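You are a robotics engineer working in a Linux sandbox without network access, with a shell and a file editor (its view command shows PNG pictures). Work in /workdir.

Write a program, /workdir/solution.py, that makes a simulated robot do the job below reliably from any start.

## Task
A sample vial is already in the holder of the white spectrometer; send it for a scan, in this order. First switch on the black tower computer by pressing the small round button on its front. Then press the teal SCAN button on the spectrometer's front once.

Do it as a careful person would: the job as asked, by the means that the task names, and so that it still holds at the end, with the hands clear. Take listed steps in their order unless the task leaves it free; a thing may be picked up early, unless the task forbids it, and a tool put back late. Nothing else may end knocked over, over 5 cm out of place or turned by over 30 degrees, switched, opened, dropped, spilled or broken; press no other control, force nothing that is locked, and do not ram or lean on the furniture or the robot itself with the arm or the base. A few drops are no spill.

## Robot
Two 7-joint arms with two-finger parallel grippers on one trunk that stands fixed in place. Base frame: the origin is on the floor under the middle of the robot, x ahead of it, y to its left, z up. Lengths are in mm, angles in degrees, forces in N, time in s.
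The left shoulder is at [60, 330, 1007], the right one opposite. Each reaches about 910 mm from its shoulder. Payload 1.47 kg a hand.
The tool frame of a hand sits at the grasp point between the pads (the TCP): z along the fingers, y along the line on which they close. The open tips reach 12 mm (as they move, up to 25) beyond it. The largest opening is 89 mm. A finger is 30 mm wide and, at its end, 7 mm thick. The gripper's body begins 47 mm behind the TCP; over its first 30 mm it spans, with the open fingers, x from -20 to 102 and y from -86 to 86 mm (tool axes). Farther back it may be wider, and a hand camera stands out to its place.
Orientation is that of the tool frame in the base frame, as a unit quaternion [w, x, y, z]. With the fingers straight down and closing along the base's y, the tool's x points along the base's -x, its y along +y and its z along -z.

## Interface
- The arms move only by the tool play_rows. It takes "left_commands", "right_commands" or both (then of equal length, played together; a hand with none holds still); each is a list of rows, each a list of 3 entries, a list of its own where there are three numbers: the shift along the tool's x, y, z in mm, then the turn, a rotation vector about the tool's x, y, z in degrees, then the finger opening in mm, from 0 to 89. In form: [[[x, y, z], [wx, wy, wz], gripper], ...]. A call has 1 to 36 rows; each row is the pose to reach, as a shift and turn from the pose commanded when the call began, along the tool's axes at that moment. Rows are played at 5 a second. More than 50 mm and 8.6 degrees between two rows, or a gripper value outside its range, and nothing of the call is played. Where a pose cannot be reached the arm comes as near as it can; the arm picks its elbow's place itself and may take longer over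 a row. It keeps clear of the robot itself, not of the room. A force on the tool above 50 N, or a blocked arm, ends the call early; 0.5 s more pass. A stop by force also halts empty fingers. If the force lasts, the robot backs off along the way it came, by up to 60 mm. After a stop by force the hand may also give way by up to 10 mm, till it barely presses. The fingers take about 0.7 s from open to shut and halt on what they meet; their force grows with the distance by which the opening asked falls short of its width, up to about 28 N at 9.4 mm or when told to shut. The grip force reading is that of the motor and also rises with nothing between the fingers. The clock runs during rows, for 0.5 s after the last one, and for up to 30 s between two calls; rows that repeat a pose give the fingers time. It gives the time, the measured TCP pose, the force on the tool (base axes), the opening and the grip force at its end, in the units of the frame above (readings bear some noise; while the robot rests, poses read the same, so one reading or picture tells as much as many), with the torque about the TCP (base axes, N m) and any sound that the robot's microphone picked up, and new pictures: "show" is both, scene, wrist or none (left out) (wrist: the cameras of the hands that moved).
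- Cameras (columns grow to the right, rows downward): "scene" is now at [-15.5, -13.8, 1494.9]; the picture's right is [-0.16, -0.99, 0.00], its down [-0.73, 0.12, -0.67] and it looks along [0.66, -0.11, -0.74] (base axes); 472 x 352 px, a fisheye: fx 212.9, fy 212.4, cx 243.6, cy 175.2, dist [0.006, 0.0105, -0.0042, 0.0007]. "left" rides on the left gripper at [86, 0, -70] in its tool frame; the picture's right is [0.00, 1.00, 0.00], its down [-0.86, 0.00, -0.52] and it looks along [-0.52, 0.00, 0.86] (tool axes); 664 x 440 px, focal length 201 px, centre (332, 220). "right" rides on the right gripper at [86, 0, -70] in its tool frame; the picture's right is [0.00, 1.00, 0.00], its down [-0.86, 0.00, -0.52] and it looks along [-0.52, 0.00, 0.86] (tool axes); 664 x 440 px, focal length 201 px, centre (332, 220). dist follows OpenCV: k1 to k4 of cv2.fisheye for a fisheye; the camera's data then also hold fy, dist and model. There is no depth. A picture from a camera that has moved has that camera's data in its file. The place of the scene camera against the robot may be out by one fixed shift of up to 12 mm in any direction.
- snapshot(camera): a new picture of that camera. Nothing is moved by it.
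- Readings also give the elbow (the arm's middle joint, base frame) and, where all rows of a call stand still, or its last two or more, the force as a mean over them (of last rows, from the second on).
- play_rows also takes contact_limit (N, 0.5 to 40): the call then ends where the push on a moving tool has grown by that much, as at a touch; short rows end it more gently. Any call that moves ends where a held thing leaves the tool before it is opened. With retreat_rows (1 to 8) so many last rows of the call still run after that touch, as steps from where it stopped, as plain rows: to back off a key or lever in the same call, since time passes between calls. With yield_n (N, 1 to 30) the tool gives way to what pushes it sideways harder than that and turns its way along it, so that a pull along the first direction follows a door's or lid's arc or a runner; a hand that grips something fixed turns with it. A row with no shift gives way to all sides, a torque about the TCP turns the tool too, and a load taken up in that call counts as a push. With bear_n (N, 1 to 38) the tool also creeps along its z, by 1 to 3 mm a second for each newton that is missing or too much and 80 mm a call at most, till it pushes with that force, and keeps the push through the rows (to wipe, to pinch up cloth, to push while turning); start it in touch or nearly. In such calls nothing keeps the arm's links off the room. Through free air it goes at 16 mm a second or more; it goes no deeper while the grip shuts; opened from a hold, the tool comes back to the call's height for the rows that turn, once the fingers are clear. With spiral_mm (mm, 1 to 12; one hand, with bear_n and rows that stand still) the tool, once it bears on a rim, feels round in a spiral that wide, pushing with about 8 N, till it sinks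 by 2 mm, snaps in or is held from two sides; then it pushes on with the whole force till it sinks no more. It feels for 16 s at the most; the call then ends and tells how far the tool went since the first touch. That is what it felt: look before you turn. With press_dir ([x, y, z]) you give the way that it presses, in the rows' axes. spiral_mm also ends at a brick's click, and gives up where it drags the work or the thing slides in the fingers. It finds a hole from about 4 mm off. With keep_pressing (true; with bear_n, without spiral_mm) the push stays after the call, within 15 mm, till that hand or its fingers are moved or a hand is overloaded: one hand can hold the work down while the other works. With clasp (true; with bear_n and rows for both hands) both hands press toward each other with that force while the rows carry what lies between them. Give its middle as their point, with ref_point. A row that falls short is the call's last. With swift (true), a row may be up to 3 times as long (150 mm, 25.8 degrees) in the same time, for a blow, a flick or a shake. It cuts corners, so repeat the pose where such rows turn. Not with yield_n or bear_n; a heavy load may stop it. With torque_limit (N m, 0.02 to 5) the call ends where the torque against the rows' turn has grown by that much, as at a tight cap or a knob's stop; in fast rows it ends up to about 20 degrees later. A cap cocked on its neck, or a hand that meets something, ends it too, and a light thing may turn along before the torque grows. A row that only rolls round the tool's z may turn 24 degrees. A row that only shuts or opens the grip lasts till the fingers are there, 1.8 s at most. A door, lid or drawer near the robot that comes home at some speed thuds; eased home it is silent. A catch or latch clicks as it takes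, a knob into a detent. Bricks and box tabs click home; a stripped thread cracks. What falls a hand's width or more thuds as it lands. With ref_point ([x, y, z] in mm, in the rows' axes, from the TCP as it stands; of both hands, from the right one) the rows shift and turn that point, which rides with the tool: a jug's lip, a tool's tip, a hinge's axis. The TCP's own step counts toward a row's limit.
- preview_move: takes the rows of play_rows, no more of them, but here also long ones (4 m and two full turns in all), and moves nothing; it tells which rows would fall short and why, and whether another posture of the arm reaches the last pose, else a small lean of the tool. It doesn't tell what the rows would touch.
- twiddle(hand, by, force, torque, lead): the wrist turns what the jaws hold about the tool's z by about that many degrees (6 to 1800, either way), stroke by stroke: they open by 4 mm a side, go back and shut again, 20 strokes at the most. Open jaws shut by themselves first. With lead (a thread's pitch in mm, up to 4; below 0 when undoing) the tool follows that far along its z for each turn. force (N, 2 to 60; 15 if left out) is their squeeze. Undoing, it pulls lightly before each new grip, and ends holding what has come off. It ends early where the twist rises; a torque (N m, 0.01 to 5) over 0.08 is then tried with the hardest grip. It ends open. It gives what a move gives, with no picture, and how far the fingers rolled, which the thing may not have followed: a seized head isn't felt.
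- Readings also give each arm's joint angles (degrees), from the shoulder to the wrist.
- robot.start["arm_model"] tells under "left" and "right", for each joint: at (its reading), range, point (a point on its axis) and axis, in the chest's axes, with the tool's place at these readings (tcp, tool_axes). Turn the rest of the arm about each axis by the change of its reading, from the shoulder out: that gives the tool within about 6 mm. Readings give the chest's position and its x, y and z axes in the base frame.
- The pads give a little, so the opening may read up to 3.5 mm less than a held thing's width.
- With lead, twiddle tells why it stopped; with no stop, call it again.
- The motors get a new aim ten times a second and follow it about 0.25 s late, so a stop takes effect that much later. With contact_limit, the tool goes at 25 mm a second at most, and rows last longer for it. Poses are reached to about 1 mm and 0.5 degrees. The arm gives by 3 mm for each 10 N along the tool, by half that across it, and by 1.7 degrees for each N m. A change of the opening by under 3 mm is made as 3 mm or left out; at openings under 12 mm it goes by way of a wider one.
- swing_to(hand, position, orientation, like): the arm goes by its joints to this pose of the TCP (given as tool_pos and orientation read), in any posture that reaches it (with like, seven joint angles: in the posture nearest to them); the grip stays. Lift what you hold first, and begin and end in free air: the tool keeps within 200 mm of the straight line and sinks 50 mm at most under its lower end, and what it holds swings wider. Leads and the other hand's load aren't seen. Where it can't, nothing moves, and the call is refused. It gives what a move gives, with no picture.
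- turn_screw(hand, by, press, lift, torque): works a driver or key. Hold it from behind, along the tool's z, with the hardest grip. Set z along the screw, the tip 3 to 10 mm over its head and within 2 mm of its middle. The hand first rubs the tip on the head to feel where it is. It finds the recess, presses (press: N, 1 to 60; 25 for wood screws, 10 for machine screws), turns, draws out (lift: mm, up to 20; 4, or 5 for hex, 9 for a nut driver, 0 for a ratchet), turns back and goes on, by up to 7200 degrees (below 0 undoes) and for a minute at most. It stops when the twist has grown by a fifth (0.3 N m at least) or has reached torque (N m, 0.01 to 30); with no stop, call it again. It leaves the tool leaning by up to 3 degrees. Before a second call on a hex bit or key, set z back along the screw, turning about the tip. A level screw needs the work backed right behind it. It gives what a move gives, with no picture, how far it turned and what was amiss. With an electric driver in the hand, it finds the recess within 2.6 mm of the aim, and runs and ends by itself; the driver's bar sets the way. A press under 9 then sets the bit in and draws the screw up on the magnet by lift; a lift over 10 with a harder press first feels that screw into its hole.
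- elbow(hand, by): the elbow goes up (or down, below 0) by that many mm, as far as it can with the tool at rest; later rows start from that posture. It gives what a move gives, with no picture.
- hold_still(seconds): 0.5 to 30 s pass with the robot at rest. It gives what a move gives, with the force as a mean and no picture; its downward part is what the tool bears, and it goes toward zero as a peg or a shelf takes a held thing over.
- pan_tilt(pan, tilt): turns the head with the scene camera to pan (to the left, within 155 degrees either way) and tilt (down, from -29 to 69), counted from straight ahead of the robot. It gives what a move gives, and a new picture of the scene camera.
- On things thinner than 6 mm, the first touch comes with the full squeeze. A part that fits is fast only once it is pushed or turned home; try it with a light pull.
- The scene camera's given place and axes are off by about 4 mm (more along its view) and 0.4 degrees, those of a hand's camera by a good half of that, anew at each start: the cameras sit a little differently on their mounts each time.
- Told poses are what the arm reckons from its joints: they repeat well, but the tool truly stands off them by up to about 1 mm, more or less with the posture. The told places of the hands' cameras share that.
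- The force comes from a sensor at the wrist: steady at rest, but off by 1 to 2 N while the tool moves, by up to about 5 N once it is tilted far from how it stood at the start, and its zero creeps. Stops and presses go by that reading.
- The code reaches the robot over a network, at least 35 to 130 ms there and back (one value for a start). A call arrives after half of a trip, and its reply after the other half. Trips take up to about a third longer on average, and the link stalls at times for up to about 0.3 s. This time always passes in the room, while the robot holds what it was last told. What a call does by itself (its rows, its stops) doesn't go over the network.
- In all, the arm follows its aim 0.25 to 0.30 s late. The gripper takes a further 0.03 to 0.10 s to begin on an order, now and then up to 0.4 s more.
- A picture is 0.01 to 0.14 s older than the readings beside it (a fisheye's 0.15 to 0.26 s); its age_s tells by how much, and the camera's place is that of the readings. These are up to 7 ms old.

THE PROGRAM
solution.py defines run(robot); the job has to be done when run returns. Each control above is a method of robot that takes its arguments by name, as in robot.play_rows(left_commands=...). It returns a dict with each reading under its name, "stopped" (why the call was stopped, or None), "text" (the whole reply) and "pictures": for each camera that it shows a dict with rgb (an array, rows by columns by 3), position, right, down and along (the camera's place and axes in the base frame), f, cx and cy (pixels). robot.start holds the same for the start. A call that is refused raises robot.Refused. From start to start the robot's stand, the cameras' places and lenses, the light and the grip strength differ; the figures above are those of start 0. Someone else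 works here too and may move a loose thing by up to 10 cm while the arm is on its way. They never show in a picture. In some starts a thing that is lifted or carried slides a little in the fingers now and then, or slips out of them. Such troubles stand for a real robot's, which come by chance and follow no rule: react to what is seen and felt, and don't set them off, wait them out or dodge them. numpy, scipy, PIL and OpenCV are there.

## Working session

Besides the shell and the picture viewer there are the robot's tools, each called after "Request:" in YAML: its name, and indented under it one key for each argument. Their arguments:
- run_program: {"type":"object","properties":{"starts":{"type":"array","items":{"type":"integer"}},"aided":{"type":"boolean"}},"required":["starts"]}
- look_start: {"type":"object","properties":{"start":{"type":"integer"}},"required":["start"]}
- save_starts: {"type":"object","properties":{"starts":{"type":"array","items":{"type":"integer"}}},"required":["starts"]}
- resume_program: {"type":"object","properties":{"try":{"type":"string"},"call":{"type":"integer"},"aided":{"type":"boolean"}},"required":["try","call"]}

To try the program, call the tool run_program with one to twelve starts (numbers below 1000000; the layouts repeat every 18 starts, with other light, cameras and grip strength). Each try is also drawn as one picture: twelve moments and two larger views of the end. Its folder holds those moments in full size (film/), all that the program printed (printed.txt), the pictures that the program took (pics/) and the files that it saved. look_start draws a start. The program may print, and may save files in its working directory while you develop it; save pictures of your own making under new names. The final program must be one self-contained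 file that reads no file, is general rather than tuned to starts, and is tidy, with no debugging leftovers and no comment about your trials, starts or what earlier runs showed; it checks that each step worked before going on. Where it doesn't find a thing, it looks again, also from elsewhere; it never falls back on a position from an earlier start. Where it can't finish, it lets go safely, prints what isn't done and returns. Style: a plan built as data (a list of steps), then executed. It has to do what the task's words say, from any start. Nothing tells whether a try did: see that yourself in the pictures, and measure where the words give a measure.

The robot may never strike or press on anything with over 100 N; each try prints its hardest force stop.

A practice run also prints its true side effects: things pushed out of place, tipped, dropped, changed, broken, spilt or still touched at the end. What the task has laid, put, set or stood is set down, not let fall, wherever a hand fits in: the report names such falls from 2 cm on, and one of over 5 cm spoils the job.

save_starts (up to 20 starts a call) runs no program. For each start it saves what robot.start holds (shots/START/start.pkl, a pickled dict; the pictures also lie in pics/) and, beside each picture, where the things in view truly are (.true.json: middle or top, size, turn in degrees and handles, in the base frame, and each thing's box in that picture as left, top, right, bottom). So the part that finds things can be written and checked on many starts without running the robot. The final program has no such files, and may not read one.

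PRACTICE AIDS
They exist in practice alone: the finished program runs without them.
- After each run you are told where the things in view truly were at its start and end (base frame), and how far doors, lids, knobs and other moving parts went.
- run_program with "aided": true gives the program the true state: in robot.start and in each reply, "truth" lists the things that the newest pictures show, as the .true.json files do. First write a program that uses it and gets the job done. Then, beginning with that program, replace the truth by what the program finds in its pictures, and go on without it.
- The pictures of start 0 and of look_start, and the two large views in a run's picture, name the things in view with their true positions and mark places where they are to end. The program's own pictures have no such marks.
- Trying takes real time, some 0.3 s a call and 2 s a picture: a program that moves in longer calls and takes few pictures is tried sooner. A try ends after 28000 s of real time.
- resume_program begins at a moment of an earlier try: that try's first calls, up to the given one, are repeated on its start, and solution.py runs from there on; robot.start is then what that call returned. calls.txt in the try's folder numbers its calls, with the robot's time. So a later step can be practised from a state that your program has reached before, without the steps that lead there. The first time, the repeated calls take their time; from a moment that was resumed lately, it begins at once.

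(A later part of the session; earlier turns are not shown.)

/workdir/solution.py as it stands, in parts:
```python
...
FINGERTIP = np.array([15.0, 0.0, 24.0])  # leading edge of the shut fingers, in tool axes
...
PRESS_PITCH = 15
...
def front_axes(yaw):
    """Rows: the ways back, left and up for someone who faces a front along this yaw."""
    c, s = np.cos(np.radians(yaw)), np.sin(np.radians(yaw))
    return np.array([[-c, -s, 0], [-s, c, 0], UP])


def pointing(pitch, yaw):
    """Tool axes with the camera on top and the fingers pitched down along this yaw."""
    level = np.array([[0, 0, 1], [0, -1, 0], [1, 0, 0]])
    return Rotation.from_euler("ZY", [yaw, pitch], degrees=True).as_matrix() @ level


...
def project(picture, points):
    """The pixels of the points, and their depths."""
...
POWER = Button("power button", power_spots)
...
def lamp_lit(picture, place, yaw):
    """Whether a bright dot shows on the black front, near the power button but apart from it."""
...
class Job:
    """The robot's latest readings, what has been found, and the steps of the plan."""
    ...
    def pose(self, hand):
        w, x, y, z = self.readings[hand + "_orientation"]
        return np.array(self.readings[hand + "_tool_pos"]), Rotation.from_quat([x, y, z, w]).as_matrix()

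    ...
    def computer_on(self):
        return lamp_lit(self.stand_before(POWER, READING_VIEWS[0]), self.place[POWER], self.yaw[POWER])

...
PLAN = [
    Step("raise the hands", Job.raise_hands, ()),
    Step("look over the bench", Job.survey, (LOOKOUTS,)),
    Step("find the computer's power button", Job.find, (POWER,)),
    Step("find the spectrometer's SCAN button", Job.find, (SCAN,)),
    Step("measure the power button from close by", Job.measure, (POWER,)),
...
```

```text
truly, parts that move: computer power button slides from 0 (shut) to 3 (open) mm: -0 at the start, -0 to -0 on the way, -0 at the end; raman spectrometer scan button slides from 0 (shut) to 3 (open) mm: -0 at the start, -0 to -0 on the way, -0 at the end; raman spectrometer lid turns from 0 (shut) to 62 (open) degrees: -0 at the start, -0 to -0 on the way, -0 at the end
5 ['a touch in row 19; it went on from row 25'] click [-37.    2.8   2.3]
P 17 OK False [0.  4.9 3.6] 5.3 ['a touch in row 18; it went on from row 25'] click [-37.2   4.4   3.7]
P 18 OK True [ 0.  -0.1 -4. ] 5.7 ['a touch in row 19; it went on from row 25'] click [-37.   -0.2  -3.7]
P 19 OK False [0.  0.6 0.4] 5.4 ['a touch in row 19; it went on from row 25'] click [-36.8   0.   -0.1]
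P 20 OK True [0.  4.6 2.2] 5.4 ['a touch in row 19; it went on from row 25'] click [-36.8   4.3   2.7]
P 21 OK False [ 0.   4.5 -1.8] 5.6 ['a touch in row 19; it went on from row 25'] click [-37.3   4.2  -1.3]
P 22 OK True [ 0.  -0.  -2.4] 5.4 ['a touch in row 18; it went on from row 25'] click [-37.2   0.1  -3. ]
P 23 OK False [ 0.  -3.1 -3. ] 5.6 ['a touch in row 19; it went on from row 25'] click [-36.9  -3.7  -2.4]
P 24 OK True [ 0.  -1.8  6.8] 5.5 ['a touch in row 19; it went on from row 25'] click [-37.4  -2.9   7.5]
P 25 OK False [ 0.  -1.7 -1.3] 5.4 ['a touch in row 18; it went on from row 25'] click [-37.3  -2.1  -1.3]
P 26 OK True [0.  4.7 1.8] 5.4 ['a touch in row 18; it went on from row 25'] click [-36.6   4.2   1.9]
P 27 OK False [0.  4.5 0.1] 5.5 ['a touch in row 19; it went on from row 25'] click [-37.2   4.2   1.3]
P 28 OK True [ 0.  -0.5  4.5] 5.4 ['a touch in row 18; it went on from row 25'] click [-37.3  -1.3   5.3]
P 29 OK False [ 0.  -1.4  3.3] 5.4 ['a touch in row 18; it went on from row 25'] click [-36.9  -1.1   3.7]
P 30 OK True [ 0.   4.4 -2.3] 5.4 ['a touch in row 18; it went on from row 25'] click [-36.8   4.7  -2.4]
P 31 OK False [0.  1.5 1.2] 5.3 ['a touch in row 18; it went on from row 25'] click [-37.2   1.1   0.8]
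P 32 OK True [ 0.  -0.5  5.3] 5.4 ['a touch in row 18; it went on from row 25'] click [-37.2  -1.1   5.4]
P 33 OK False [ 0.  -0.1  0.9] 5.5 ['a touch in row 19; it went on from row 25'] click [-37.3  -0.7   1.1]
P 34 OK True [ 0.   4.6 -2.9] 5.5 ['a touch in row 19; it went on from row 25'] click [-36.9   5.   -2.9]
P 35 OK False [0.  1.1 6.8] 5.6 ['a touch in row 19; it went on from row 25'] click [-36.8   1.6   7.1]
P 36 OK True [ 0.  -0.   3.4] 5.6 ['a touch in row 19; it went on from row 25'] click [-37.2  -0.1   3.7]
P 37 OK False [ 0.   2.6 -2.7] 5.5 ['a touch in row 19; it went on from row 25'] click [-36.8   2.2  -2.8]
P 38 OK True [0.  3.7 5.1] 5.6 ['a touch in row 19; it went on from row 25'] click [-37.4   3.9   4.2]
P 39 OK False [ 0.  -2.9 -3.1] 5.6 ['a touch in row 19; it went on from row 25'] click [-36.6  -3.5  -2.1]

start 6: the program ran to its end; ended at 363 s after 129 calls; force stops 0; side effects: none; picture: runs/013_start6/film.png
truly, at the start (base frame, mm): computer power button middle [661.0, 230.0, 1070.0], slid to -0.0 (shut 0.0, open 3.0); raman spectrometer scan button middle [601.0, -225.0, 970.0], slid to -0.0 (shut 0.0, open 3.0)
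truly, at the end (base frame, mm): computer power button middle [661.0, 230.0, 1070.0], slid to -0.0 (shut 0.0, open 3.0); raman spectrometer scan button middle [601.0, -225.0, 970.0], slid to -0.0 (shut 0.0, open 3.0); computer mouse middle [690.0, 450.0, 919.0], turned -80.0 degrees; vial cap middle [620.0, -349.0, 955.0], turned -90.0 degrees; sample vial middle [620.0, -350.0, 929.0], turned -90.0 degrees; vial cap middle [720.0, -373.0, 955.0], turned -90.0 degrees; sample vial middle [720.0, -374.0, 929.0], turned -90.0 degrees; raman spectrometer lid middle [821.0, -150.0, 1089.0], turned to -0.0 degrees (shut 0.0, open 62.0)
truly, parts that move: computer power button slides from 0 (shut) to 3 (open) mm: -0 at the start, -0 to -0 on the way, -0 at the end; raman spectrometer scan button slides from 0 (shut) to 3 (open) mm: -0 at the start, -0 to -0 on the way, -0 at the end; raman spectrometer lid turns from 0 (shut) to 62 (open) degrees: -0 at the start, -0 to -0 on the way, -0 at the end
 -3.4] 5.4 ['a touch in row 19; it went on from row 25'] click [-37.8  -1.2  -2. ]
P 17 OK False [0.  4.5 4.7] 5.5 ['a touch in row 19; it went on from row 25'] click [-37.2   4.6   5.5]
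P 18 OK True [ 0.  -3.3 -1.1] 5.4 ['a touch in row 18; it went on from row 25'] click [-37.2  -3.4  -1.1]
P 19 OK False [ 0.   3.7 -0.4] 5.4 ['a touch in row 19; it went on from row 25'] click [-37.1   3.8   1. ]
P 20 OK True [ 0.  -2.9  3.9] 5.4 ['a touch in row 18; it went on from row 25'] click [-36.8  -3.3   3.2]
P 21 OK False [0.  0.8 7. ] 5.4 ['a touch in row 18; it went on from row 25'] click [-36.8   0.3   6.7]
P 22 OK True [0.  4.1 6.3] 5.5 ['a touch in row 19; it went on from row 25'] click [-37.4   4.1   7. ]
P 23 OK False [ 0.  -4.   6.2] 5.4 ['a touch in row 18; it went on from row 25'] click [-36.8  -4.7   6.4]
P 24 OK True [0.  2.  5.5] 5.5 ['a touch in row 19; it went on from row 25'] click [-37.5   1.5   5.5]
P 25 OK False [0.  3.  0.1] 5.7 ['a touch in row 19; it went on from row 25'] click [-36.9   2.5   0.2]
P 26 OK True [ 0.  -1.4  0.9] 5.6 ['a touch in row 19; it went on from row 25'] click [-36.9  -1.1   1.1]
P 27 OK False [ 0.  -0.2  3.2] 5.5 ['a touch in row 19; it went on from row 25'] click [-36.9  -0.8   3.8]
P 28 OK True [0.  1.9 5.8] 5.5 ['a touch in row 19; it went on from row 25'] click [-37.4   0.7   5.4]
P 29 OK False [ 0.  -3.8  4.6] 5.4 ['a touch in row 18; it went on from row 25'] click [-36.7  -3.8   4.6]
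P 30 OK True [0.  1.5 6.1] 5.4 ['a touch in row 18; it went on from row 25'] click [-37.1   2.1   5.6]
P 31 OK False [0. 1. 5.] 5.4 ['a touch in row 18; it went on from row 25'] click [-37.2   0.5   4.4]
P 32 OK True [ 0.  -1.6  3.5] 5.3 ['a touch in row 18; it went on from row 25'] click [-36.9  -1.9   4.1]
P 33 OK False [ 0.  -1.9  1.1] 5.5 ['a touch in row 19; it went on from row 25'] click [-36.9  -2.2   1. ]
P 34 OK True [0.  0.4 2.7] 5.5 ['a touch in row 19; it went on from row 25'] click [-37.3   0.6   3.6]
P 35 OK False [0.  3.  2.7] 5.5 ['a touch in row 19; it went on from row 25'] click [-36.7   2.4   2.6]
P 36 OK True [ 0.  -2.4  6.6] 5.3 ['a touch in row 18; it went on from row 25'] click [-37.1  -2.1   5.7]
P 37 OK False [ 0.  -4.9  0.7] 5.5 ['a touch in row 18; it went on from row 25'] click [-37.1  -5.2   1.5]
P 38 OK True [ 0.  -4.2  0.4] 5.3 ['a touch in row 18; it went on from row 25'] click [-37.   -4.2   0.5]
P 39 OK False [ 0.  -1.6 -2.2] 5.5 ['a touch in row 19; it went on from row 25'] click [-37.3  -1.7  -2. ]

start 7: the program ran to its end; ended at 365 s after 129 calls; force stops 0; side effects: none; picture: runs/013_start7/film.png
truly, at the start (base frame, mm): computer power button middle [761.0, 280.0, 1070.0], slid to -0.0 (shut 0.0, open 3.0); raman spectrometer scan button middle [701.0, -175.0, 970.0], slid to -0.0 (shut 0.0, open 3.0)
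truly, at the end (base frame, mm): computer power button middle [761.0, 280.0, 1070.0], slid to -0.0 (shut 0.0, open 3.0); raman spectrometer scan button middle [701.0, -175.0, 970.0], slid to -0.0 (shut 0.0, open 3.0); computer mouse middle [790.0, 500.0, 919.0], turned -80.0 degrees; vial cap middle [720.0, -299.0, 955.0], turned -90.0 degrees; sample vial middle [720.0, -300.0, 929.0], turned -90.0 degrees
truly, parts that move: computer power button slides from 0 (shut) to 3 (open) mm: -0 at the start, -0 to -0 on the way, -0 at the end; raman spectrometer scan button slides from 0 (shut) to 3 (open) mm: -0 at the start, -0 to -0 on the way, -0 at the end; raman spectrometer lid turns from 0 (shut) to 62 (open) degrees: -0 at the start, -0 to -0 on the way, -0 at the end
touch in row 19; it went on from row 25'] click [-37.3   2.6   2.2]
P 17 OK False [ 0.  -3.6 -1.3] 5.6 ['a touch in row 19; it went on from row 25'] click [-37.3  -3.4  -1.5]
P 18 OK True [ 0.  -4.8  3.6] 5.3 ['a touch in row 19; it went on from row 25'] click [-37.   -5.    4.4]
P 19 OK False [0.  4.6 0.5] 5.4 ['a touch in row 18; it went on from row 25'] click [-37.1   3.7   0.7]
P 20 OK True [0.  3.1 0.9] 5.3 ['a touch in row 19; it went on from row 25'] click [-36.8   3.8   2.4]
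P 21 OK False [ 0.   3.2 -1. ] 5.3 ['a touch in row 18; it went on from row 25'] click [-36.5   3.2  -2. ]
P 22 OK True [ 0.  -2.4  0.7] 5.4 ['a touch in row 18; it went on from row 25'] click [-37.1  -3.1   1.2]
P 23 OK False [ 0.  -4.7  4.4] 5.5 ['a touch in row 19; it went on from row 25'] click [-37.   -5.1   4.7]
P 24 OK True [ 0.   0.7 -2.7] 5.6 ['a touch in row 19; it went on from row 25'] click [-37.   -0.4  -2. ]
P 25 OK False [ 0.  -2.1  4.2] 5.3 ['a touch in row 18; it went on from row 25'] click [-36.6  -2.6   3.5]
P 26 OK True [ 0.  -0.  -2.5] 5.6 ['a touch in row 19; it went on from row 25'] click [-37.3   0.3  -3.1]
P 27 OK False [ 0.   0.  -0.5] 5.4 ['a touch in row 18; it went on from row 25'] click [-37.   -0.6   0.4]
P 28 OK True [0.  3.2 1.9] 5.4 ['a touch in row 19; it went on from row 25'] click [-37.    3.7   1.3]
P 29 OK False [0.  2.6 4.5] 5.5 ['a touch in row 19; it went on from row 25'] click [-37.3   2.5   4.5]
P 30 OK True [ 0.  -0.2 -1.7] 5.3 ['a touch in row 18; it went on from row 25'] click [-36.8  -1.   -1.6]
P 31 OK False [ 0.  -2.5 -0.1] 5.3 ['a touch in row 19; it went on from row 25'] click [-37.3  -2.4  -0.2]
P 32 OK True [0.  2.3 3.7] 5.5 ['a touch in row 19; it went on from row 25'] click [-36.6   1.5   4.2]
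P 33 OK False [ 0.  -4.9  3.9] 5.4 ['a touch in row 18; it went on from row 25'] click [-37.1  -5.5   3.7]
P 34 OK True [ 0.  -2.9  1. ] 5.4 ['a touch in row 18; it went on from row 25'] click [-37.3  -3.5   2. ]
P 35 OK False [0.  3.1 2.7] 5.4 ['a touch in row 19; it went on from row 25'] click [-37.1   2.9   2.7]
P 36 OK True [ 0.  -0.4 -1.9] 5.4 ['a touch in row 19; it went on from row 25'] click [-37.2   0.3  -1.3]
P 37 OK False [ 0.  -3.6 -2.8] 5.5 ['a touch in row 19; it went on from row 25'] click [-36.9  -3.8  -3.1]
P 38 OK True [ 0.   2.6 -1.2] 5.5 ['a touch in row 19; it went on from row 25'] click [-37.3   3.   -1.2]
P 39 OK False [ 0.  -1.9  5.2] 5.3 ['a touch in row 18; it went on from row 25'] click [-36.8  -2.    5.7]

start 8: the program ran to its end; ended at 374 s after 129 calls; force stops 0; side effects: none; picture: runs/013_start8/film.png
truly, at the start (base frame, mm): computer power button middle [711.0, 230.0, 1070.0], slid to -0.0 (shut 0.0, open 3.0); raman spectrometer scan button middle [651.0, -225.0, 970.0], slid to -0.0 (shut 0.0, open 3.0)
truly, at the end (base frame, mm): computer power button middle [711.0, 230.0, 1070.0], slid to -0.0 (shut 0.0, open 3.0); raman spectrometer scan button middle [651.0, -225.0, 970.0], slid to -0.0 (shut 0.0, open 3.0); computer mouse middle [740.0, 450.0, 919.0], turned -80.0 degrees; vial cap middle [670.0, -349.0, 955.0], turned -90.0 degrees; sample vial middle [670.0, -350.0, 929.0], turned -90.0 degrees; vial cap middle [770.0, -373.0, 955.0], turned -90.0 degrees
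truly, parts that move: computer power button slides from 0 (shut) to 3 (open) mm: -0 at the start, -0 to -0 on the way, -0 at the end; raman spectrometer scan button slides from 0 (shut) to 3 (open) mm: -0 at the start, -0 to -0 on the way, -0 at the end; raman spectrometer lid turns from 0 (shut) to 62 (open) degrees: -0 at the start, -0 to -0 on the way, -0 at the end
touch in row 19; it went on from row 25'] click [-36.8  -1.8  -1.1]
P 17 OK False [ 0.  -1.8 -1. ] 5.5 ['a touch in row 19; it went on from row 25'] click [-37.1  -1.8  -0.1]
P 18 OK True [ 0.   4.2 -1.8] 5.4 ['a touch in row 19; it went on from row 25'] click [-37.2   3.6  -1.4]
P 19 OK False [0.  0.1 1.6] 5.4 ['a touch in row 18; it went on from row 25'] click [-37.2  -0.3   1. ]
P 20 OK True [0.  1.3 6.5] 5.7 ['a touch in row 20; it went on from row 25'] click [-36.7   1.4   6.9]
P 21 OK False [0.  2.7 4.6] 5.4 ['a touch in row 18; it went on from row 25'] click [-37.3   3.    5.2]
P 22 OK True [ 0.   2.2 -0.3] 5.5 ['a touch in row 19; it went on from row 25'] click [-37.5   2.   -0.1]
P 23 OK False [0.  2.1 1.5] 5.5 ['a touch in row 19; it went on from row 25'] click [-36.9   2.    1.8]
P 24 OK True [ 0.  -3.   1.3] 5.2 ['a touch in row 18; it went on from row 25'] click [-36.8  -2.3   0.9]
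P 25 OK False [ 0.  -4.2  1.3] 5.4 ['a touch in row 18; it went on from row 25'] click [-37.1  -3.2   1.8]
P 26 OK True [ 0.  -2.2  6.8] 5.4 ['a touch in row 18; it went on from row 25'] click [-37.   -1.7   7. ]
P 27 OK False [ 0.  -3.7  0.1] 5.5 ['a touch in row 19; it went on from row 25'] click [-37.7  -3.6  -0.9]
P 28 OK True [ 0.  -2.1  7. ] 5.4 ['a touch in row 18; it went on from row 25'] click [-36.7  -1.7   6.8]
P 29 OK False [ 0.  -0.9 -0.1] 5.5 ['a touch in row 19; it went on from row 25'] click [-37.1  -1.2  -0. ]
P 30 OK True [ 0.  -2.4 -1.3] 5.6 ['a touch in row 19; it went on from row 25'] click [-37.   -2.5  -1.4]
P 31 OK False [ 0.  -3.2 -1.3] 5.3 ['a touch in row 18; it went on from row 25'] click [-37.2  -2.4  -1.4]
P 32 OK True [0.  4.8 3.3] 5.5 ['a touch in row 19; it went on from row 25'] click [-37.1   5.    2.9]
P 33 OK False [ 0.  -0.4 -2. ] 5.6 ['a touch in row 19; it went on from row 25'] click [-37.   -1.5  -1.5]
P 34 OK True [ 0.  -2.4  0.9] 5.5 ['a touch in row 19; it went on from row 25'] click [-37.3  -2.3   1.4]
P 35 OK False [ 0.   2.8 -0.9] 5.5 ['a touch in row 19; it went on from row 25'] click [-37.4   2.8  -1. ]
P 36 OK True [ 0.  -3.4  1.3] 5.5 ['a touch in row 18; it went on from row 25'] click [-36.8  -3.5   1.2]
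P 37 OK False [ 0.  -1.4 -1.9] 5.5 ['a touch in row 19; it went on from row 25'] click [-37.2  -1.5  -1.8]
P 38 OK True [0.  3.5 5.3] 5.4 ['a touch in row 18; it went on from row 25'] click [-37.2   4.    6. ]
P 39 OK False [ 0.  -0.2  2.1] 5.5 ['a touch in row 19; it went on from row 25'] click [-37.3   0.1   2.1]

start 9: the program ran to its end; ended at 369 s after 129 calls; force stops 0; side effects: none; picture: runs/013_start9/film.png
truly, at the start (base frame, mm): computer power button middle [661.0, 230.0, 1070.0], slid to -0.0 (shut 0.0, open 3.0); raman spectrometer scan button middle [601.0, -225.0, 970.0], slid to -0.0 (shut 0.0, open 3.0); vial cap middle [620.0, -349.0, 955.0], turned -90.0 degrees
truly, at the end (base frame, mm): computer power button middle [661.0, 230.0, 1070.0], slid to -0.0 (shut 0.0, open 3.0); raman spectrometer scan button middle [601.0, -225.0, 970.0], slid to -0.0 (shut 0.0, open 3.0); computer mouse middle [690.0, 450.0, 919.0], turned -80.0 degrees; vial cap middle [620.0, -349.0, 955.0], turned -90.0 degrees; sample vial middle [620.0, -350.0, 929.0], turned -90.0 degrees; vial cap middle [720.0, -373.0, 955.0], turned -90.0 degrees; sample vial middle [720.0, -374.0, 929.0], turned -90.0 degrees; raman spectrometer lid middle [821.0, -150.0, 1089.0], turned to -0.0 degrees (shut 0.0, open 62.0)
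truly, parts that move: computer power button slides from 0 (shut) to 3 (open) mm: -0 at the start, -0 to -0 on the way, -0 at the end; raman spectrometer scan button slides from 0 (shut) to 3 (open) mm: -0 at the start, -0 to -0 on the way, -0 at the end; raman spectrometer lid turns from 0 (shut) to 62 (open) degrees: -0 at the start, -0 to -0 on the way, -0 at the end
] 5.4 ['a touch in row 19; it went on from row 25'] click [-36.6   2.1   2.9]
P 17 OK True [0.  0.4 4.2] 5.7 ['a touch in row 20; it went on from row 25'] click [-37.3   0.2   3.5]
P 18 OK False [ 0.  -2.5 -1. ] 5.5 ['a touch in row 19; it went on from row 25'] click [-37.1  -2.5  -1.3]
P 19 OK True [ 0.  -4.2  1.8] 5.4 ['a touch in row 19; it went on from row 25'] click [-36.9  -5.3   1.7]
P 20 OK False [ 0.   4.  -2.1] 5.4 ['a touch in row 19; it went on from row 25'] click [-36.9   2.9  -1.8]
P 21 OK True [ 0.   3.9 -2.5] 5.5 ['a touch in row 19; it went on from row 25'] click [-37.    3.5  -1.3]
P 22 OK False [ 0.  5. -0.] 5.5 ['a touch in row 19; it went on from row 25'] click [-36.8   5.1  -0.1]
P 23 OK True [ 0.  -2.  -1.3] 5.6 ['a touch in row 20; it went on from row 25'] click [-37.2  -2.1  -1.6]
P 24 OK False [0.  1.1 0.1] 5.5 ['a touch in row 19; it went on from row 25'] click [-37.    0.7  -0.2]
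P 25 OK True [ 0.  -0.  -2.5] 5.4 ['a touch in row 19; it went on from row 25'] click [-36.9   0.   -2. ]
P 26 OK False [0.  2.1 6.4] 5.5 ['a touch in row 19; it went on from row 25'] click [-37.2   2.4   6.4]
P 27 OK True [ 0.  -1.3  2.2] 5.5 ['a touch in row 19; it went on from row 25'] click [-37.4  -2.7   1.9]
P 28 OK False [ 0.  -2.8 -3.3] 5.6 ['a touch in row 20; it went on from row 25'] click [-37.   -2.1  -3.8]
P 29 OK True [ 0.  -1.   0.4] 5.4 ['a touch in row 18; it went on from row 25'] click [-37.   -1.3   0.1]
P 30 OK False [ 0.  -2.  -0.2] 5.4 ['a touch in row 19; it went on from row 25'] click [-36.4  -1.6   0.3]
P 31 OK True [ 0.   0.3 -1.5] 5.6 ['a touch in row 20; it went on from row 25'] click [-37.   -0.2  -2.2]
P 32 OK False [0.  1.4 2.7] 5.5 ['a touch in row 19; it went on from row 25'] click [-37.    1.7   3.3]
P 33 OK True [0.  3.2 0.3] 5.4 ['a touch in row 19; it went on from row 25'] click [-36.7   2.7  -0.1]
P 34 OK False [0.  0.  1.5] 5.5 ['a touch in row 19; it went on from row 25'] click [-36.5   0.4   1.5]
P 35 OK True [ 0.  -1.4  3.1] 5.5 ['a touch in row 19; it went on from row 25'] click [-37.2  -1.6   4.2]
P 36 OK False [0.  2.1 2.9] 5.5 ['a touch in row 19; it went on from row 25'] click [-37.    2.3   3.3]
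P 37 OK True [ 0.  -1.8  0.5] 5.5 ['a touch in row 19; it went on from row 25'] click [-37.   -2.3   0.5]
P 38 OK False [ 0.  -3.   3.2] 5.6 ['a touch in row 20; it went on from row 25'] click [-37.   -3.2   3.3]
P 39 OK True [0.  4.7 4.6] 5.5 ['a touch in row 19; it went on from row 25'] click [-36.9   4.3   4.1]

start 10: the program ran to its end; ended at 375 s after 129 calls; force stops 0; side effects: none; picture: runs/013_start10/film.png
truly, at the start (base frame, mm): computer power button middle [761.0, 280.0, 1070.0], slid to -0.0 (shut 0.0, open 3.0); raman spectrometer scan button middle [701.0, -175.0, 970.0], slid to -0.0 (shut 0.0, open 3.0)
truly, at the end (base frame, mm): computer power button middle [761.0, 280.0, 1070.0], slid to -0.0 (shut 0.0, open 3.0); raman spectrometer scan button middle [701.0, -175.0, 970.0], slid to -0.0 (shut 0.0, open 3.0); computer mouse middle [790.0, 500.0, 919.0], turned -80.0 degrees; vial cap middle [720.0, -299.0, 955.0], turned -90.0 degrees; sample vial middle [720.0, -300.0, 929.0], turned -90.0 degrees
truly, parts that move: computer power button slides from 0 (shut) to 3 (open) mm: -0 at the start, -0 to -0 on the way, -0 at the end; raman spectrometer scan button slides from 0 (shut) to 3 (open) mm: -0 at the start, -0 to -0 on the way, -0 at the end; raman spectrometer lid turns from 0 (shut) to 62 (open) degrees: -0 at the start, -0 to -0 on the way, -0 at the end
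.5] 5.5 ['a touch in row 19; it went on from row 25'] click [-37.1   2.4   0.6]
P 17 OK False [ 0.  -3.9  4.3] 5.4 ['a touch in row 19; it went on from row 25'] click [-37.4  -4.    4. ]
P 18 OK True [ 0.  -4.7  1.7] 5.5 ['a touch in row 19; it went on from row 25'] click [-37.1  -4.2   2.2]
P 19 OK False [ 0.   3.4 -1.2] 5.5 ['a touch in row 19; it went on from row 25'] click [-37.    4.2  -0.9]
P 20 OK True [0.  3.2 2.7] 5.4 ['a touch in row 18; it went on from row 25'] click [-37.    2.2   2.7]
P 21 OK False [ 0.  -3.4  5.2] 5.4 ['a touch in row 18; it went on from row 25'] click [-36.9  -4.3   5.8]
P 22 OK True [0.  3.6 5.1] 5.4 ['a touch in row 18; it went on from row 25'] click [-37.    3.4   4.6]
P 23 OK False [ 0.  -4.4  0.4] 5.7 ['a touch in row 19; it went on from row 25'] click [-36.7  -5.2   0.3]
P 24 OK True [ 0.   3.6 -0.6] 5.6 ['a touch in row 19; it went on from row 25'] click [-37.1   2.5  -0.2]
P 25 OK False [0.  0.2 2.2] 5.5 ['a touch in row 19; it went on from row 25'] click [-36.9  -0.1   1.9]
P 26 OK True [ 0.  -3.5 -2.3] 5.5 ['a touch in row 19; it went on from row 25'] click [-37.4  -4.3  -2.8]
P 27 OK False [ 0.   0.4 -3.7] 5.5 ['a touch in row 19; it went on from row 25'] click [-36.7   0.5  -4. ]
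P 28 OK True [ 0.   3.8 -2.1] 5.5 ['a touch in row 19; it went on from row 25'] click [-37.1   3.5  -2.7]
P 29 OK False [ 0.  -0.1 -3.6] 5.6 ['a touch in row 19; it went on from row 25'] click [-36.7  -0.2  -3.7]
P 30 OK True [ 0.  -2.1 -2.4] 5.7 ['a touch in row 19; it went on from row 25'] click [-36.8  -1.7  -2.4]
P 31 OK False [0.  2.2 3.9] 5.4 ['a touch in row 18; it went on from row 25'] click [-36.8   2.6   4.3]
P 32 OK True [0.  2.5 6.4] 5.4 ['a touch in row 18; it went on from row 25'] click [-37.1   2.    6.5]
P 33 OK False [0.  0.2 2.2] 5.4 ['a touch in row 18; it went on from row 25'] click [-36.6   1.    2.3]
P 34 OK True [ 0.  -3.1  2.9] 5.5 ['a touch in row 18; it went on from row 25'] click [-37.   -3.6   3.5]
P 35 OK False [0.  4.3 3.4] 5.4 ['a touch in row 18; it went on from row 25'] click [-37.    3.8   3.4]
P 36 OK True [0.  0.4 1.7] 5.6 ['a touch in row 19; it went on from row 25'] click [-36.8   0.7   1. ]
P 37 OK False [0.  1.8 6.3] 5.5 ['a touch in row 19; it went on from row 25'] click [-36.8   1.4   6.2]
P 38 OK True [ 0.  -2.2 -3.4] 5.6 ['a touch in row 20; it went on from row 25'] click [-37.   -1.9  -3.7]
P 39 OK False [0.  1.6 1.1] 5.7 ['a touch in row 19; it went on from row 25'] click [-36.7   1.4   1.5]
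```

```bash
cd /workdir; cat runs/013_*/printed.txt | grep -c '^P'; grep FAIL runs/013_*/printed.txt; cat runs/013_*/printed.txt | grep -o "\] [a-zA-Z, ]* \[" | sort | uniq -c
```

```text
480
runs/013_start36003/printed.txt:P 35 FAIL True [0.  4.8 4.6] 5.5 ['a touch in row 19; it went on from row 25'] click [-37.1   5.1   3.6]
runs/013_start9/printed.txt:P 11 FAIL True [0.  2.  3.2] 5.5 ['a touch in row 19; it went on from row 25'] click [-37.1   1.6   3.1]
    478 ] click [
      2 ] click, click [
```

```bash
cd /workdir && cat > mkexp.py <<'E'
import sys
variants=sys.argv[1]; N=int(sys.argv[2])
s=open('base_lib.txt').read()
s+='''
VARIANTS=%s
N=%d
def goto(job,hand,place,axes,show):
    now, now_axes = job.pose(hand)
    shift = now_axes.T @ (place - now)
    turn = Rotation.from_matrix(now_axes.T @ axes).as_rotvec(degrees=True)
    rows=[[(shift*p).tolist(),(turn*p).tolist(),0] for p in (0.25,0.75,1,1,1)]
    job.readings=job.robot.play_rows(**{hand+"_commands":rows},show=show)

def run(robot):
    job=Job(robot)
    for step in PLAN[:5]: step.action(job,*step.arguments)
    true=[np.array(t["handles"][0]) for t in job.readings["truth"] if t["name"]=="computer power button"][0]
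    rng=np.random.default_rng(int(abs(job.place[POWER][0])*1e4))
    hand="left"; back=front_axes(0)[0]
    on=job.computer_on()
    log=open("presses.txt","w")
    for k in range(N):
        v=k%%len(VARIANTS); start,step,limit=VARIANTS[v]
        off=np.array([0,rng.uniform(-5,5),rng.uniform(-4,7)])
        axes=pointing(PRESS_PITCH,0)
        goto(job,hand,true+off+(start+rng.uniform(0,step))*back-axes@FINGERTIP,axes,"none")
        now,axes=job.pose(hand)
        stroke = list(np.arange(step,start+14,step))[:33]
        retreat = [stroke[-1] - way for way in (10, 25, 40)]
        rows = [[(-way * axes.T @ back).tolist(), [0, 0, 0], 0] for way in stroke + retreat]
        t0=job.readings["time_s"]
        r=job.readings = robot.play_rows(left_commands=rows, contact_limit=limit,retreat_rows=3,show="none")
        now,axes=job.pose(hand)
        new=job.computer_on()
        print("V",VARIANTS[v],"OK" if new!=on else "FAIL",r.get("heard"),r["stopped"],"|",k,new,np.round(off,1),round(r["time_s"]-t0,1),[x for x in r if "touch" in x],np.round(now+axes@FINGERTIP-true,1),file=log,flush=True)
        on=new
'''%(variants,N)
open('solution.py','w').write(s)
E
python3 mkexp.py "[(2.5,0.3,7),(20,3,5),(20,5,4)]" 60
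```

```text
(no output)
```

Request:
run_program:
  starts: [36003,0,1,2,3,4,5,6,7,8,9,10]
  aided: true

```text
start 36003: the program ran to its end; ended at 509 s after 189 calls; force stops 0; side effects: none; picture: runs/014_start36003/film.png
truly, at the start (base frame, mm): computer power button middle [661.0, 230.0, 1070.0], slid to -0.0 (shut 0.0, open 3.0); raman spectrometer scan button middle [601.0, -225.0, 970.0], slid to -0.0 (shut 0.0, open 3.0); sample vial middle [620.0, -350.0, 929.0], turned -90.0 degrees
truly, at the end (base frame, mm): computer power button middle [661.0, 230.0, 1070.0], slid to -0.0 (shut 0.0, open 3.0); raman spectrometer scan button middle [601.0, -225.0, 970.0], slid to -0.0 (shut 0.0, open 3.0); computer mouse middle [690.0, 450.0, 919.0], turned -80.0 degrees; vial cap middle [620.0, -349.0, 955.0], turned -90.0 degrees; sample vial middle [620.0, -350.0, 929.0], turned -90.0 degrees; vial cap middle [720.0, -373.0, 955.0], turned -90.0 degrees; sample vial middle [720.0, -374.0, 929.0], turned -90.0 degrees; raman spectrometer lid middle [821.0, -150.0, 1089.0], turned to -0.0 degrees (shut 0.0, open 62.0)
truly, parts that move: computer power button slides from 0 (shut) to 3 (open) mm: -0 at the start, -0 to -0 on the way, -0 at the end; raman spectrometer scan button slides from 0 (shut) to 3 (open) mm: -0 at the start, -0 to -0 on the way, -0 at the end; raman spectrometer lid turns from 0 (shut) to 62 (open) degrees: -0 at the start, -0 to -0 on the way, -0 at the end

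start 0: the program ran to its end; ended at 502 s after 189 calls; force stops 0; side effects: none; picture: runs/014_start0/film.png
truly, at the start (base frame, mm): computer power button middle [661.0, 230.0, 1070.0], slid to -0.0 (shut 0.0, open 3.0); raman spectrometer scan button middle [601.0, -225.0, 970.0], slid to -0.0 (shut 0.0, open 3.0)
truly, at the end (base frame, mm): computer power button middle [661.0, 230.0, 1070.0], slid to -0.0 (shut 0.0, open 3.0); raman spectrometer scan button middle [601.0, -225.0, 970.0], slid to -0.0 (shut 0.0, open 3.0); computer mouse middle [690.0, 450.0, 919.0], turned -80.0 degrees; vial cap middle [620.0, -349.0, 955.0], turned -90.0 degrees; sample vial middle [620.0, -350.0, 929.0], turned -90.0 degrees; vial cap middle [720.0, -373.0, 955.0], turned -90.0 degrees; sample vial middle [720.0, -374.0, 929.0], turned -90.0 degrees; raman spectrometer lid middle [821.0, -150.0, 1089.0], turned to -0.0 degrees (shut 0.0, open 62.0)
truly, parts that move: computer power button slides from 0 (shut) to 3 (open) mm: -0 at the start, -0 to -0 on the way, -0 at the end; raman spectrometer scan button slides from 0 (shut) to 3 (open) mm: -0 at the start, -0 to -0 on the way, -0 at the end; raman spectrometer lid turns from 0 (shut) to 62 (open) degrees: -0 at the start, -0 to -0 on the way, -0 at the end

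start 1: the program ran to its end; ended at 492 s after 189 calls; force stops 0; side effects: none; picture: runs/014_start1/film.png
truly, at the start (base frame, mm): computer power button middle [761.0, 280.0, 1070.0], slid to -0.0 (shut 0.0, open 3.0); raman spectrometer scan button middle [701.0, -175.0, 970.0], slid to -0.0 (shut 0.0, open 3.0)
truly, at the end (base frame, mm): computer power button middle [761.0, 280.0, 1070.0], slid to -0.0 (shut 0.0, open 3.0); raman spectrometer scan button middle [701.0, -175.0, 970.0], slid to -0.0 (shut 0.0, open 3.0); computer mouse middle [790.0, 500.0, 919.0], turned -80.0 degrees; vial cap middle [720.0, -299.0, 955.0], turned -90.0 degrees; sample vial middle [720.0, -300.0, 929.0], turned -90.0 degrees
truly, parts that move: computer power button slides from 0 (shut) to 3 (open) mm: -0 at the start, -0 to -0 on the way, -0 at the end; raman spectrometer scan button slides from 0 (shut) to 3 (open) mm: -0 at the start, -0 to -0 on the way, -0 at the end; raman spectrometer lid turns from 0 (shut) to 62 (open) degrees: -0 at the start, -0 to -0 on the way, -0 at the end

start 2: the program ran to its end; ended at 503 s after 189 calls; force stops 0; side effects: none; picture: runs/014_start2/film.png
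truly, at the start (base frame, mm): computer power button middle [711.0, 230.0, 1070.0], slid to -0.0 (shut 0.0, open 3.0); raman spectrometer scan button middle [651.0, -225.0, 970.0], slid to -0.0 (shut 0.0, open 3.0); vial cap middle [670.0, -349.0, 955.0], turned -90.0 degrees
truly, at the end (base frame, mm): computer power button middle [711.0, 230.0, 1070.0], slid to -0.0 (shut 0.0, open 3.0); raman spectrometer scan button middle [651.0, -225.0, 970.0], slid to -0.0 (shut 0.0, open 3.0); computer mouse middle [740.0, 450.0, 919.0], turned -80.0 degrees; vial cap middle [670.0, -349.0, 955.0], turned -90.0 degrees; sample vial middle [670.0, -350.0, 929.0], turned -90.0 degrees; vial cap middle [770.0, -373.0, 955.0], turned -90.0 degrees
truly, parts that move: computer power button slides from 0 (shut) to 3 (open) mm: -0 at the start, -0 to -0 on the way, -0 at the end; raman spectrometer scan button slides from 0 (shut) to 3 (open) mm: -0 at the start, -0 to -0 on the way, -0 at the end; raman spectrometer lid turns from 0 (shut) to 62 (open) degrees: -0 at the start, -0 to -0 on the way, -0 at the end

start 3: the program ran to its end; ended at 502 s after 189 calls; force stops 0; side effects: none; picture: runs/014_start3/film.png
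truly, at the start (base frame, mm): computer power button middle [661.0, 230.0, 1070.0], slid to -0.0 (shut 0.0, open 3.0); raman spectrometer scan button middle [601.0, -225.0, 970.0], slid to -0.0 (shut 0.0, open 3.0); vial cap middle [620.0, -349.0, 955.0], turned -90.0 degrees; sample vial middle [620.0, -350.0, 929.0], turned -90.0 degrees
truly, at the end (base frame, mm): computer power button middle [661.0, 230.0, 1070.0], slid to -0.0 (shut 0.0, open 3.0); raman spectrometer scan button middle [601.0, -225.0, 970.0], slid to -0.0 (shut 0.0, open 3.0); computer mouse middle [690.0, 450.0, 919.0], turned -80.0 degrees; vial cap middle [620.0, -349.0, 955.0], turned -90.0 degrees; sample vial middle [620.0, -350.0, 929.0], turned -90.0 degrees; vial cap middle [720.0, -373.0, 955.0], turned -90.0 degrees; sample vial middle [720.0, -374.0, 929.0], turned -90.0 degrees; raman spectrometer lid middle [821.0, -150.0, 1089.0], turned to -0.0 degrees (shut 0.0, open 62.0)
truly, parts that move: computer power button slides from 0 (shut) to 3 (open) mm: -0 at the start, -0 to -0 on the way, -0 at the end; raman spectrometer scan button slides from 0 (shut) to 3 (open) mm: -0 at the start, -0 to -0 on the way, -0 at the end; raman spectrometer lid turns from 0 (shut) to 62 (open) degrees: -0 at the start, -0 to -0 on the way, -0 at the end

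start 4: the program ran to its end; ended at 504 s after 189 calls; force stops 0; side effects: none; picture: runs/014_start4/film.png
truly, at the start (base frame, mm): computer power button middle [761.0, 280.0, 1070.0], slid to -0.0 (shut 0.0, open 3.0); raman spectrometer scan button middle [701.0, -175.0, 970.0], slid to -0.0 (shut 0.0, open 3.0)
truly, at the end (base frame, mm): computer power button middle [761.0, 280.0, 1070.0], slid to -0.0 (shut 0.0, open 3.0); raman spectrometer scan button middle [701.0, -175.0, 970.0], slid to -0.0 (shut 0.0, open 3.0); computer mouse middle [790.0, 500.0, 919.0], turned -80.0 degrees; vial cap middle [720.0, -299.0, 955.0], turned -90.0 degrees; sample vial middle [720.0, -300.0, 929.0], turned -90.0 degrees
truly, parts that move: computer power button slides from 0 (shut) to 3 (open) mm: -0 at the start, -0 to -0 on the way, -0 at the end; raman spectrometer scan button slides from 0 (shut) to 3 (open) mm: -0 at the start, -0 to -0 on the way, -0 at the end; raman spectrometer lid turns from 0 (shut) to 62 (open) degrees: -0 at the start, -0 to -0 on the way, -0 at the end

start 5: the program ran to its end; ended at 493 s after 189 calls; force stops 1, the hardest at 50 N; side effects: none; picture: runs/014_start5/film.png
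truly, at the start (base frame, mm): computer power button middle [711.0, 230.0, 1070.0], slid to -0.0 (shut 0.0, open 3.0); raman spectrometer scan button middle [651.0, -225.0, 970.0], slid to -0.0 (shut 0.0, open 3.0)
truly, at the end (base frame, mm): computer power button middle [711.0, 230.0, 1070.0], slid to -0.0 (shut 0.0, open 3.0); raman spectrometer scan button middle [651.0, -225.0, 970.0], slid to -0.0 (shut 0.0, open 3.0); computer mouse middle [740.0, 450.0, 919.0], turned -80.0 degrees; vial cap middle [670.0, -349.0, 955.0], turned -90.0 degrees; sample vial middle [670.0, -350.0, 929.0], turned -90.0 degrees; vial cap middle [770.0, -373.0, 955.0], turned -90.0 degrees
truly, parts that move: computer power button slides from 0 (shut) to 3 (open) mm: -0 at the start, -0 to 3 on the way, -0 at the end; raman spectrometer scan button slides from 0 (shut) to 3 (open) mm: -0 at the start, -0 to -0 on the way, -0 at the end; raman spectrometer lid turns from 0 (shut) to 62 (open) degrees: -0 at the start, -0 to -0 on the way, -0 at the end

start 6: the program ran to its end; ended at 490 s after 189 calls; force stops 0; side effects: none; picture: runs/014_start6/film.png
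truly, at the start (base frame, mm): computer power button middle [661.0, 230.0, 1070.0], slid to -0.0 (shut 0.0, open 3.0); raman spectrometer scan button middle [601.0, -225.0, 970.0], slid to -0.0 (shut 0.0, open 3.0)
truly, at the end (base frame, mm): computer power button middle [661.0, 230.0, 1070.0], slid to -0.0 (shut 0.0, open 3.0); raman spectrometer scan button middle [601.0, -225.0, 970.0], slid to -0.0 (shut 0.0, open 3.0); computer mouse middle [690.0, 450.0, 919.0], turned -80.0 degrees; vial cap middle [620.0, -349.0, 955.0], turned -90.0 degrees; sample vial middle [620.0, -350.0, 929.0], turned -90.0 degrees; vial cap middle [720.0, -373.0, 955.0], turned -90.0 degrees; sample vial middle [720.0, -374.0, 929.0], turned -90.0 degrees; raman spectrometer lid middle [821.0, -150.0, 1089.0], turned to -0.0 degrees (shut 0.0, open 62.0)
truly, parts that move: computer power button slides from 0 (shut) to 3 (open) mm: -0 at the start, -0 to -0 on the way, -0 at the end; raman spectrometer scan button slides from 0 (shut) to 3 (open) mm: -0 at the start, -0 to -0 on the way, -0 at the end; raman spectrometer lid turns from 0 (shut) to 62 (open) degrees: -0 at the start, -0 to -0 on the way, -0 at the end

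start 7: the program ran to its end; ended at 496 s after 189 calls; force stops 0; side effects: none; picture: runs/014_start7/film.png
truly, at the start (base frame, mm): computer power button middle [761.0, 280.0, 1070.0], slid to -0.0 (shut 0.0, open 3.0); raman spectrometer scan button middle [701.0, -175.0, 970.0], slid to -0.0 (shut 0.0, open 3.0)
truly, at the end (base frame, mm): computer power button middle [761.0, 280.0, 1070.0], slid to -0.0 (shut 0.0, open 3.0); raman spectrometer scan button middle [701.0, -175.0, 970.0], slid to -0.0 (shut 0.0, open 3.0); computer mouse middle [790.0, 500.0, 919.0], turned -80.0 degrees; vial cap middle [720.0, -299.0, 955.0], turned -90.0 degrees; sample vial middle [720.0, -300.0, 929.0], turned -90.0 degrees
truly, parts that move: computer power button slides from 0 (shut) to 3 (open) mm: -0 at the start, -0 to -0 on the way, -0 at the end; raman spectrometer scan button slides from 0 (shut) to 3 (open) mm: -0 at the start, -0 to -0 on the way, -0 at the end; raman spectrometer lid turns from 0 (shut) to 62 (open) degrees: -0 at the start, -0 to -0 on the way, -0 at the end

start 8: the program ran to its end; ended at 508 s after 189 calls; force stops 0; side effects: none; picture: runs/014_start8/film.png
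truly, at the start (base frame, mm): computer power button middle [711.0, 230.0, 1070.0], slid to -0.0 (shut 0.0, open 3.0); raman spectrometer scan button middle [651.0, -225.0, 970.0], slid to -0.0 (shut 0.0, open 3.0)
truly, at the end (base frame, mm): computer power button middle [711.0, 230.0, 1070.0], slid to -0.0 (shut 0.0, open 3.0); raman spectrometer scan button middle [651.0, -225.0, 970.0], slid to -0.0 (shut 0.0, open 3.0); computer mouse middle [740.0, 450.0, 919.0], turned -80.0 degrees; vial cap middle [670.0, -349.0, 955.0], turned -90.0 degrees; sample vial middle [670.0, -350.0, 929.0], turned -90.0 degrees; vial cap middle [770.0, -373.0, 955.0], turned -90.0 degrees
truly, parts that move: computer power button slides from 0 (shut) to 3 (open) mm: -0 at the start, -0 to -0 on the way, -0 at the end; raman spectrometer scan button slides from 0 (shut) to 3 (open) mm: -0 at the start, -0 to -0 on the way, -0 at the end; raman spectrometer lid turns from 0 (shut) to 62 (open) degrees: -0 at the start, -0 to -0 on the way, -0 at the end

start 9: the program ran to its end; ended at 499 s after 189 calls; force stops 0; side effects: none; picture: runs/014_start9/film.png
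truly, at the start (base frame, mm): computer power button middle [661.0, 230.0, 1070.0], slid to -0.0 (shut 0.0, open 3.0); raman spectrometer scan button middle [601.0, -225.0, 970.0], slid to -0.0 (shut 0.0, open 3.0); vial cap middle [620.0, -349.0, 955.0], turned -90.0 degrees
truly, at the end (base frame, mm): computer power button middle [661.0, 230.0, 1070.0], slid to -0.0 (shut 0.0, open 3.0); raman spectrometer scan button middle [601.0, -225.0, 970.0], slid to -0.0 (shut 0.0, open 3.0); computer mouse middle [690.0, 450.0, 919.0], turned -80.0 degrees; vial cap middle [620.0, -349.0, 955.0], turned -90.0 degrees; sample vial middle [620.0, -350.0, 929.0], turned -90.0 degrees; vial cap middle [720.0, -373.0, 955.0], turned -90.0 degrees; sample vial middle [720.0, -374.0, 929.0], turned -90.0 degrees; raman spectrometer lid middle [821.0, -150.0, 1089.0], turned to -0.0 degrees (shut 0.0, open 62.0)
truly, parts that move: computer power button slides from 0 (shut) to 3 (open) mm: -0 at the start, -0 to -0 on the way, -0 at the end; raman spectrometer scan button slides from 0 (shut) to 3 (open) mm: -0 at the start, -0 to -0 on the way, -0 at the end; raman spectrometer lid turns from 0 (shut) to 62 (open) degrees: -0 at the start, -0 to -0 on the way, -0 at the end

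start 10: the program ran to its end; ended at 508 s after 189 calls; force stops 0; side effects: none; picture: runs/014_start10/film.png
truly, at the start (base frame, mm): computer power button middle [761.0, 280.0, 1070.0], slid to -0.0 (shut 0.0, open 3.0); raman spectrometer scan button middle [701.0, -175.0, 970.0], slid to -0.0 (shut 0.0, open 3.0)
truly, at the end (base frame, mm): computer power button middle [761.0, 280.0, 1070.0], slid to -0.0 (shut 0.0, open 3.0); raman spectrometer scan button middle [701.0, -175.0, 970.0], slid to -0.0 (shut 0.0, open 3.0); computer mouse middle [790.0, 500.0, 919.0], turned -80.0 degrees; vial cap middle [720.0, -299.0, 955.0], turned -90.0 degrees; sample vial middle [720.0, -300.0, 929.0], turned -90.0 degrees
truly, parts that move: computer power button slides from 0 (shut) to 3 (open) mm: -0 at the start, -0 to -0 on the way, -0 at the end; raman spectrometer scan button slides from 0 (shut) to 3 (open) mm: -0 at the start, -0 to -0 on the way, -0 at the end; raman spectrometer lid turns from 0 (shut) to 62 (open) degrees: -0 at the start, -0 to -0 on the way, -0 at the end
```

```bash
cd /workdir; ls runs/014_start0; cat runs/014_*/presses.txt | cut -d'|' -f1 | sort | uniq -c; head -6 runs/014_start0/presses.txt
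```

```text
calls.txt
film
film.png
pics
presses.txt
printed.txt
solution.py
      1 V (2.5, 0.3, 7) FAIL click None 
    239 V (2.5, 0.3, 7) OK click None 
      2 V (20, 3, 5) FAIL click None 
    235 V (20, 3, 5) OK click None 
      3 V (20, 3, 5) OK click, click None 
      2 V (20, 5, 4) FAIL click None 
    236 V (20, 5, 4) OK click None 
      1 V (20, 5, 4) OK click stopped in row 7 (left hand): the force on the tool passed its limit at 50 N (the readings are from after the stop); the commanded pose is now the measured one 
      1 V (20, 5, 4) OK click, click None 
V (2.5, 0.3, 7) OK click None | 0 True [0.  2.5 6.5] 7.3 ['a touch in row 28; it went on from row 34'] [-37.7   2.5   6.4]
V (20, 3, 5) OK click None | 1 False [ 0.  -2.7  1.3] 3.9 ['a touch in row 11; it went on from row 12'] [-37.6  -1.9   1.2]
V (20, 5, 4) OK click None | 2 True [0.  3.5 2.7] 3.0 ['a touch in row 7; it went on from row 8'] [-27.1   3.4   2.1]
V (2.5, 0.3, 7) OK click None | 3 False [ 0.  -3.3  6.9] 7.4 ['a touch in row 29; it went on from row 34'] [-37.2  -3.7   8.8]
V (20, 3, 5) OK click None | 4 True [ 0.  -0.7 -2.5] 3.9 ['a touch in row 10; it went on from row 12'] [-37.8  -1.1  -2.3]
V (20, 5, 4) OK click None | 5 False [ 0.  -2.   0.4] 3.0 ['a touch in row 7; it went on from row 8'] [-27.3  -2.6   1.1]
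```

```bash
cd /workdir && cat > mkexp2.py <<'E'
import sys
variants=sys.argv[1]; N=int(sys.argv[2])
s=open('base_lib.txt').read()
s+='''
VARIANTS=%s
N=%d
def goto(job,hand,place,axes,show):
    now, now_axes = job.pose(hand)
    shift = now_axes.T @ (place - now)
    turn = Rotation.from_matrix(now_axes.T @ axes).as_rotvec(degrees=True)
    rows=[[(shift*p).tolist(),(turn*p).tolist(),0] for p in (0.25,0.5,0.75,1,1,1)]
    job.readings=job.robot.play_rows(**{hand+"_commands":rows},show=show)

def mon(r,true):
    p=r["pictures"]["left"]
    pts=np.array([true+[250,y,z] for y in np.arange(330,400,5) for z in np.arange(0,100,4)])
    px=project(p,pts)[0].round().astype(int)
    px[:,0]=px[:,0].clip(0,663);px[:,1]=px[:,1].clip(0,439)
    return np.round(p["rgb"][px[:,1],px[:,0]].mean(axis=0)).astype(int).tolist()

def run(robot):
    job=Job(robot)
    for step in PLAN[:5]: step.action(job,*step.arguments)
    true=[np.array(t["handles"][0]) for t in job.readings["truth"] if t["name"]=="computer power button"][0]
    rng=np.random.default_rng(int(abs(job.place[POWER][0])*1e4))
    hand="left"; back=front_axes(0)[0]
    on=job.computer_on()
    log=open("presses.txt","w")
    for k in range(N):
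        v=k%%len(VARIANTS); depth,step,limit=VARIANTS[v]
        off=np.array([0,rng.uniform(-5,5),rng.uniform(-4,7)])
        axes=pointing(PRESS_PITCH,0)
        goto(job,hand,true+off+(10+rng.uniform(0,step))*back-axes@FINGERTIP,axes,"none")
        now,axes=job.pose(hand)
        gap=(now+axes@FINGERTIP-true)@back
        n=int((gap+depth)/step)
        stroke = np.linspace(0,gap+depth,n+1)[1:]
        rows = [[(-way * axes.T @ back).tolist(), [0, 0, 0], 0] for way in stroke]
        kw=dict(contact_limit=limit) if limit else {}
        r=job.readings = robot.play_rows(left_commands=rows,show="wrist",**kw)
        now,axes=job.pose(hand)
        q=[t["now"] for t in r["truth"] if t["name"]=="computer power button"]
        a=(r.get("heard"),mon(r,true),q,r["left_contact_force"][0],round((now+axes@FINGERTIP-true)[0],1))
        rows = [[(way * axes.T @ back).tolist(), [0, 0, 0], 0] for way in (10,25,45,65,65)]
        r=job.readings = robot.play_rows(left_commands=rows,show="wrist")
        new=lamp_lit(r["pictures"]["left"],job.place[POWER],0)
        print("V",VARIANTS[v],"OK" if new!=on else "FAIL",a[0],"/",r.get("heard"),"|",k,new,a[1],mon(r,true),a[2:],np.round(off,1),file=log,flush=True)
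        on=new
'''%(variants,N)
open('solution.py','w').write(s)
E
python3 mkexp2.py "[(12,1.5,7),(5.5,1.5,0),(12,1.5,7)]" 12
```

```text
(no output)
```

Request:
run_program:
  starts: [36003]
  aided: true

```text
start 36003: the program ran to its end; ended at 99 s after 45 calls; force stops 0; side effects: none; picture: runs/015_start36003/film.png
truly, at the start (base frame, mm): computer power button middle [661.0, 230.0, 1070.0], slid to -0.0 (shut 0.0, open 3.0); raman spectrometer scan button middle [601.0, -225.0, 970.0], slid to -0.0 (shut 0.0, open 3.0); sample vial middle [620.0, -350.0, 929.0], turned -90.0 degrees
truly, at the end (base frame, mm): computer power button middle [661.0, 230.0, 1070.0], slid to -0.0 (shut 0.0, open 3.0); raman spectrometer scan button middle [601.0, -225.0, 970.0], slid to -0.0 (shut 0.0, open 3.0); computer mouse middle [690.0, 450.0, 919.0], turned -80.0 degrees; vial cap middle [620.0, -349.0, 955.0], turned -90.0 degrees; sample vial middle [620.0, -350.0, 929.0], turned -90.0 degrees; vial cap middle [720.0, -373.0, 955.0], turned -90.0 degrees; sample vial middle [720.0, -374.0, 929.0], turned -90.0 degrees; raman spectrometer lid middle [821.0, -150.0, 1089.0], turned to -0.0 degrees (shut 0.0, open 62.0)
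truly, parts that move: computer power button slides from 0 (shut) to 3 (open) mm: -0 at the start, -0 to 3 on the way, -0 at the end; raman spectrometer scan button slides from 0 (shut) to 3 (open) mm: -0 at the start, -0 to -0 on the way, -0 at the end; raman spectrometer lid turns from 0 (shut) to 62 (open) degrees: -0 at the start, -0 to -0 on the way, -0 at the end
```

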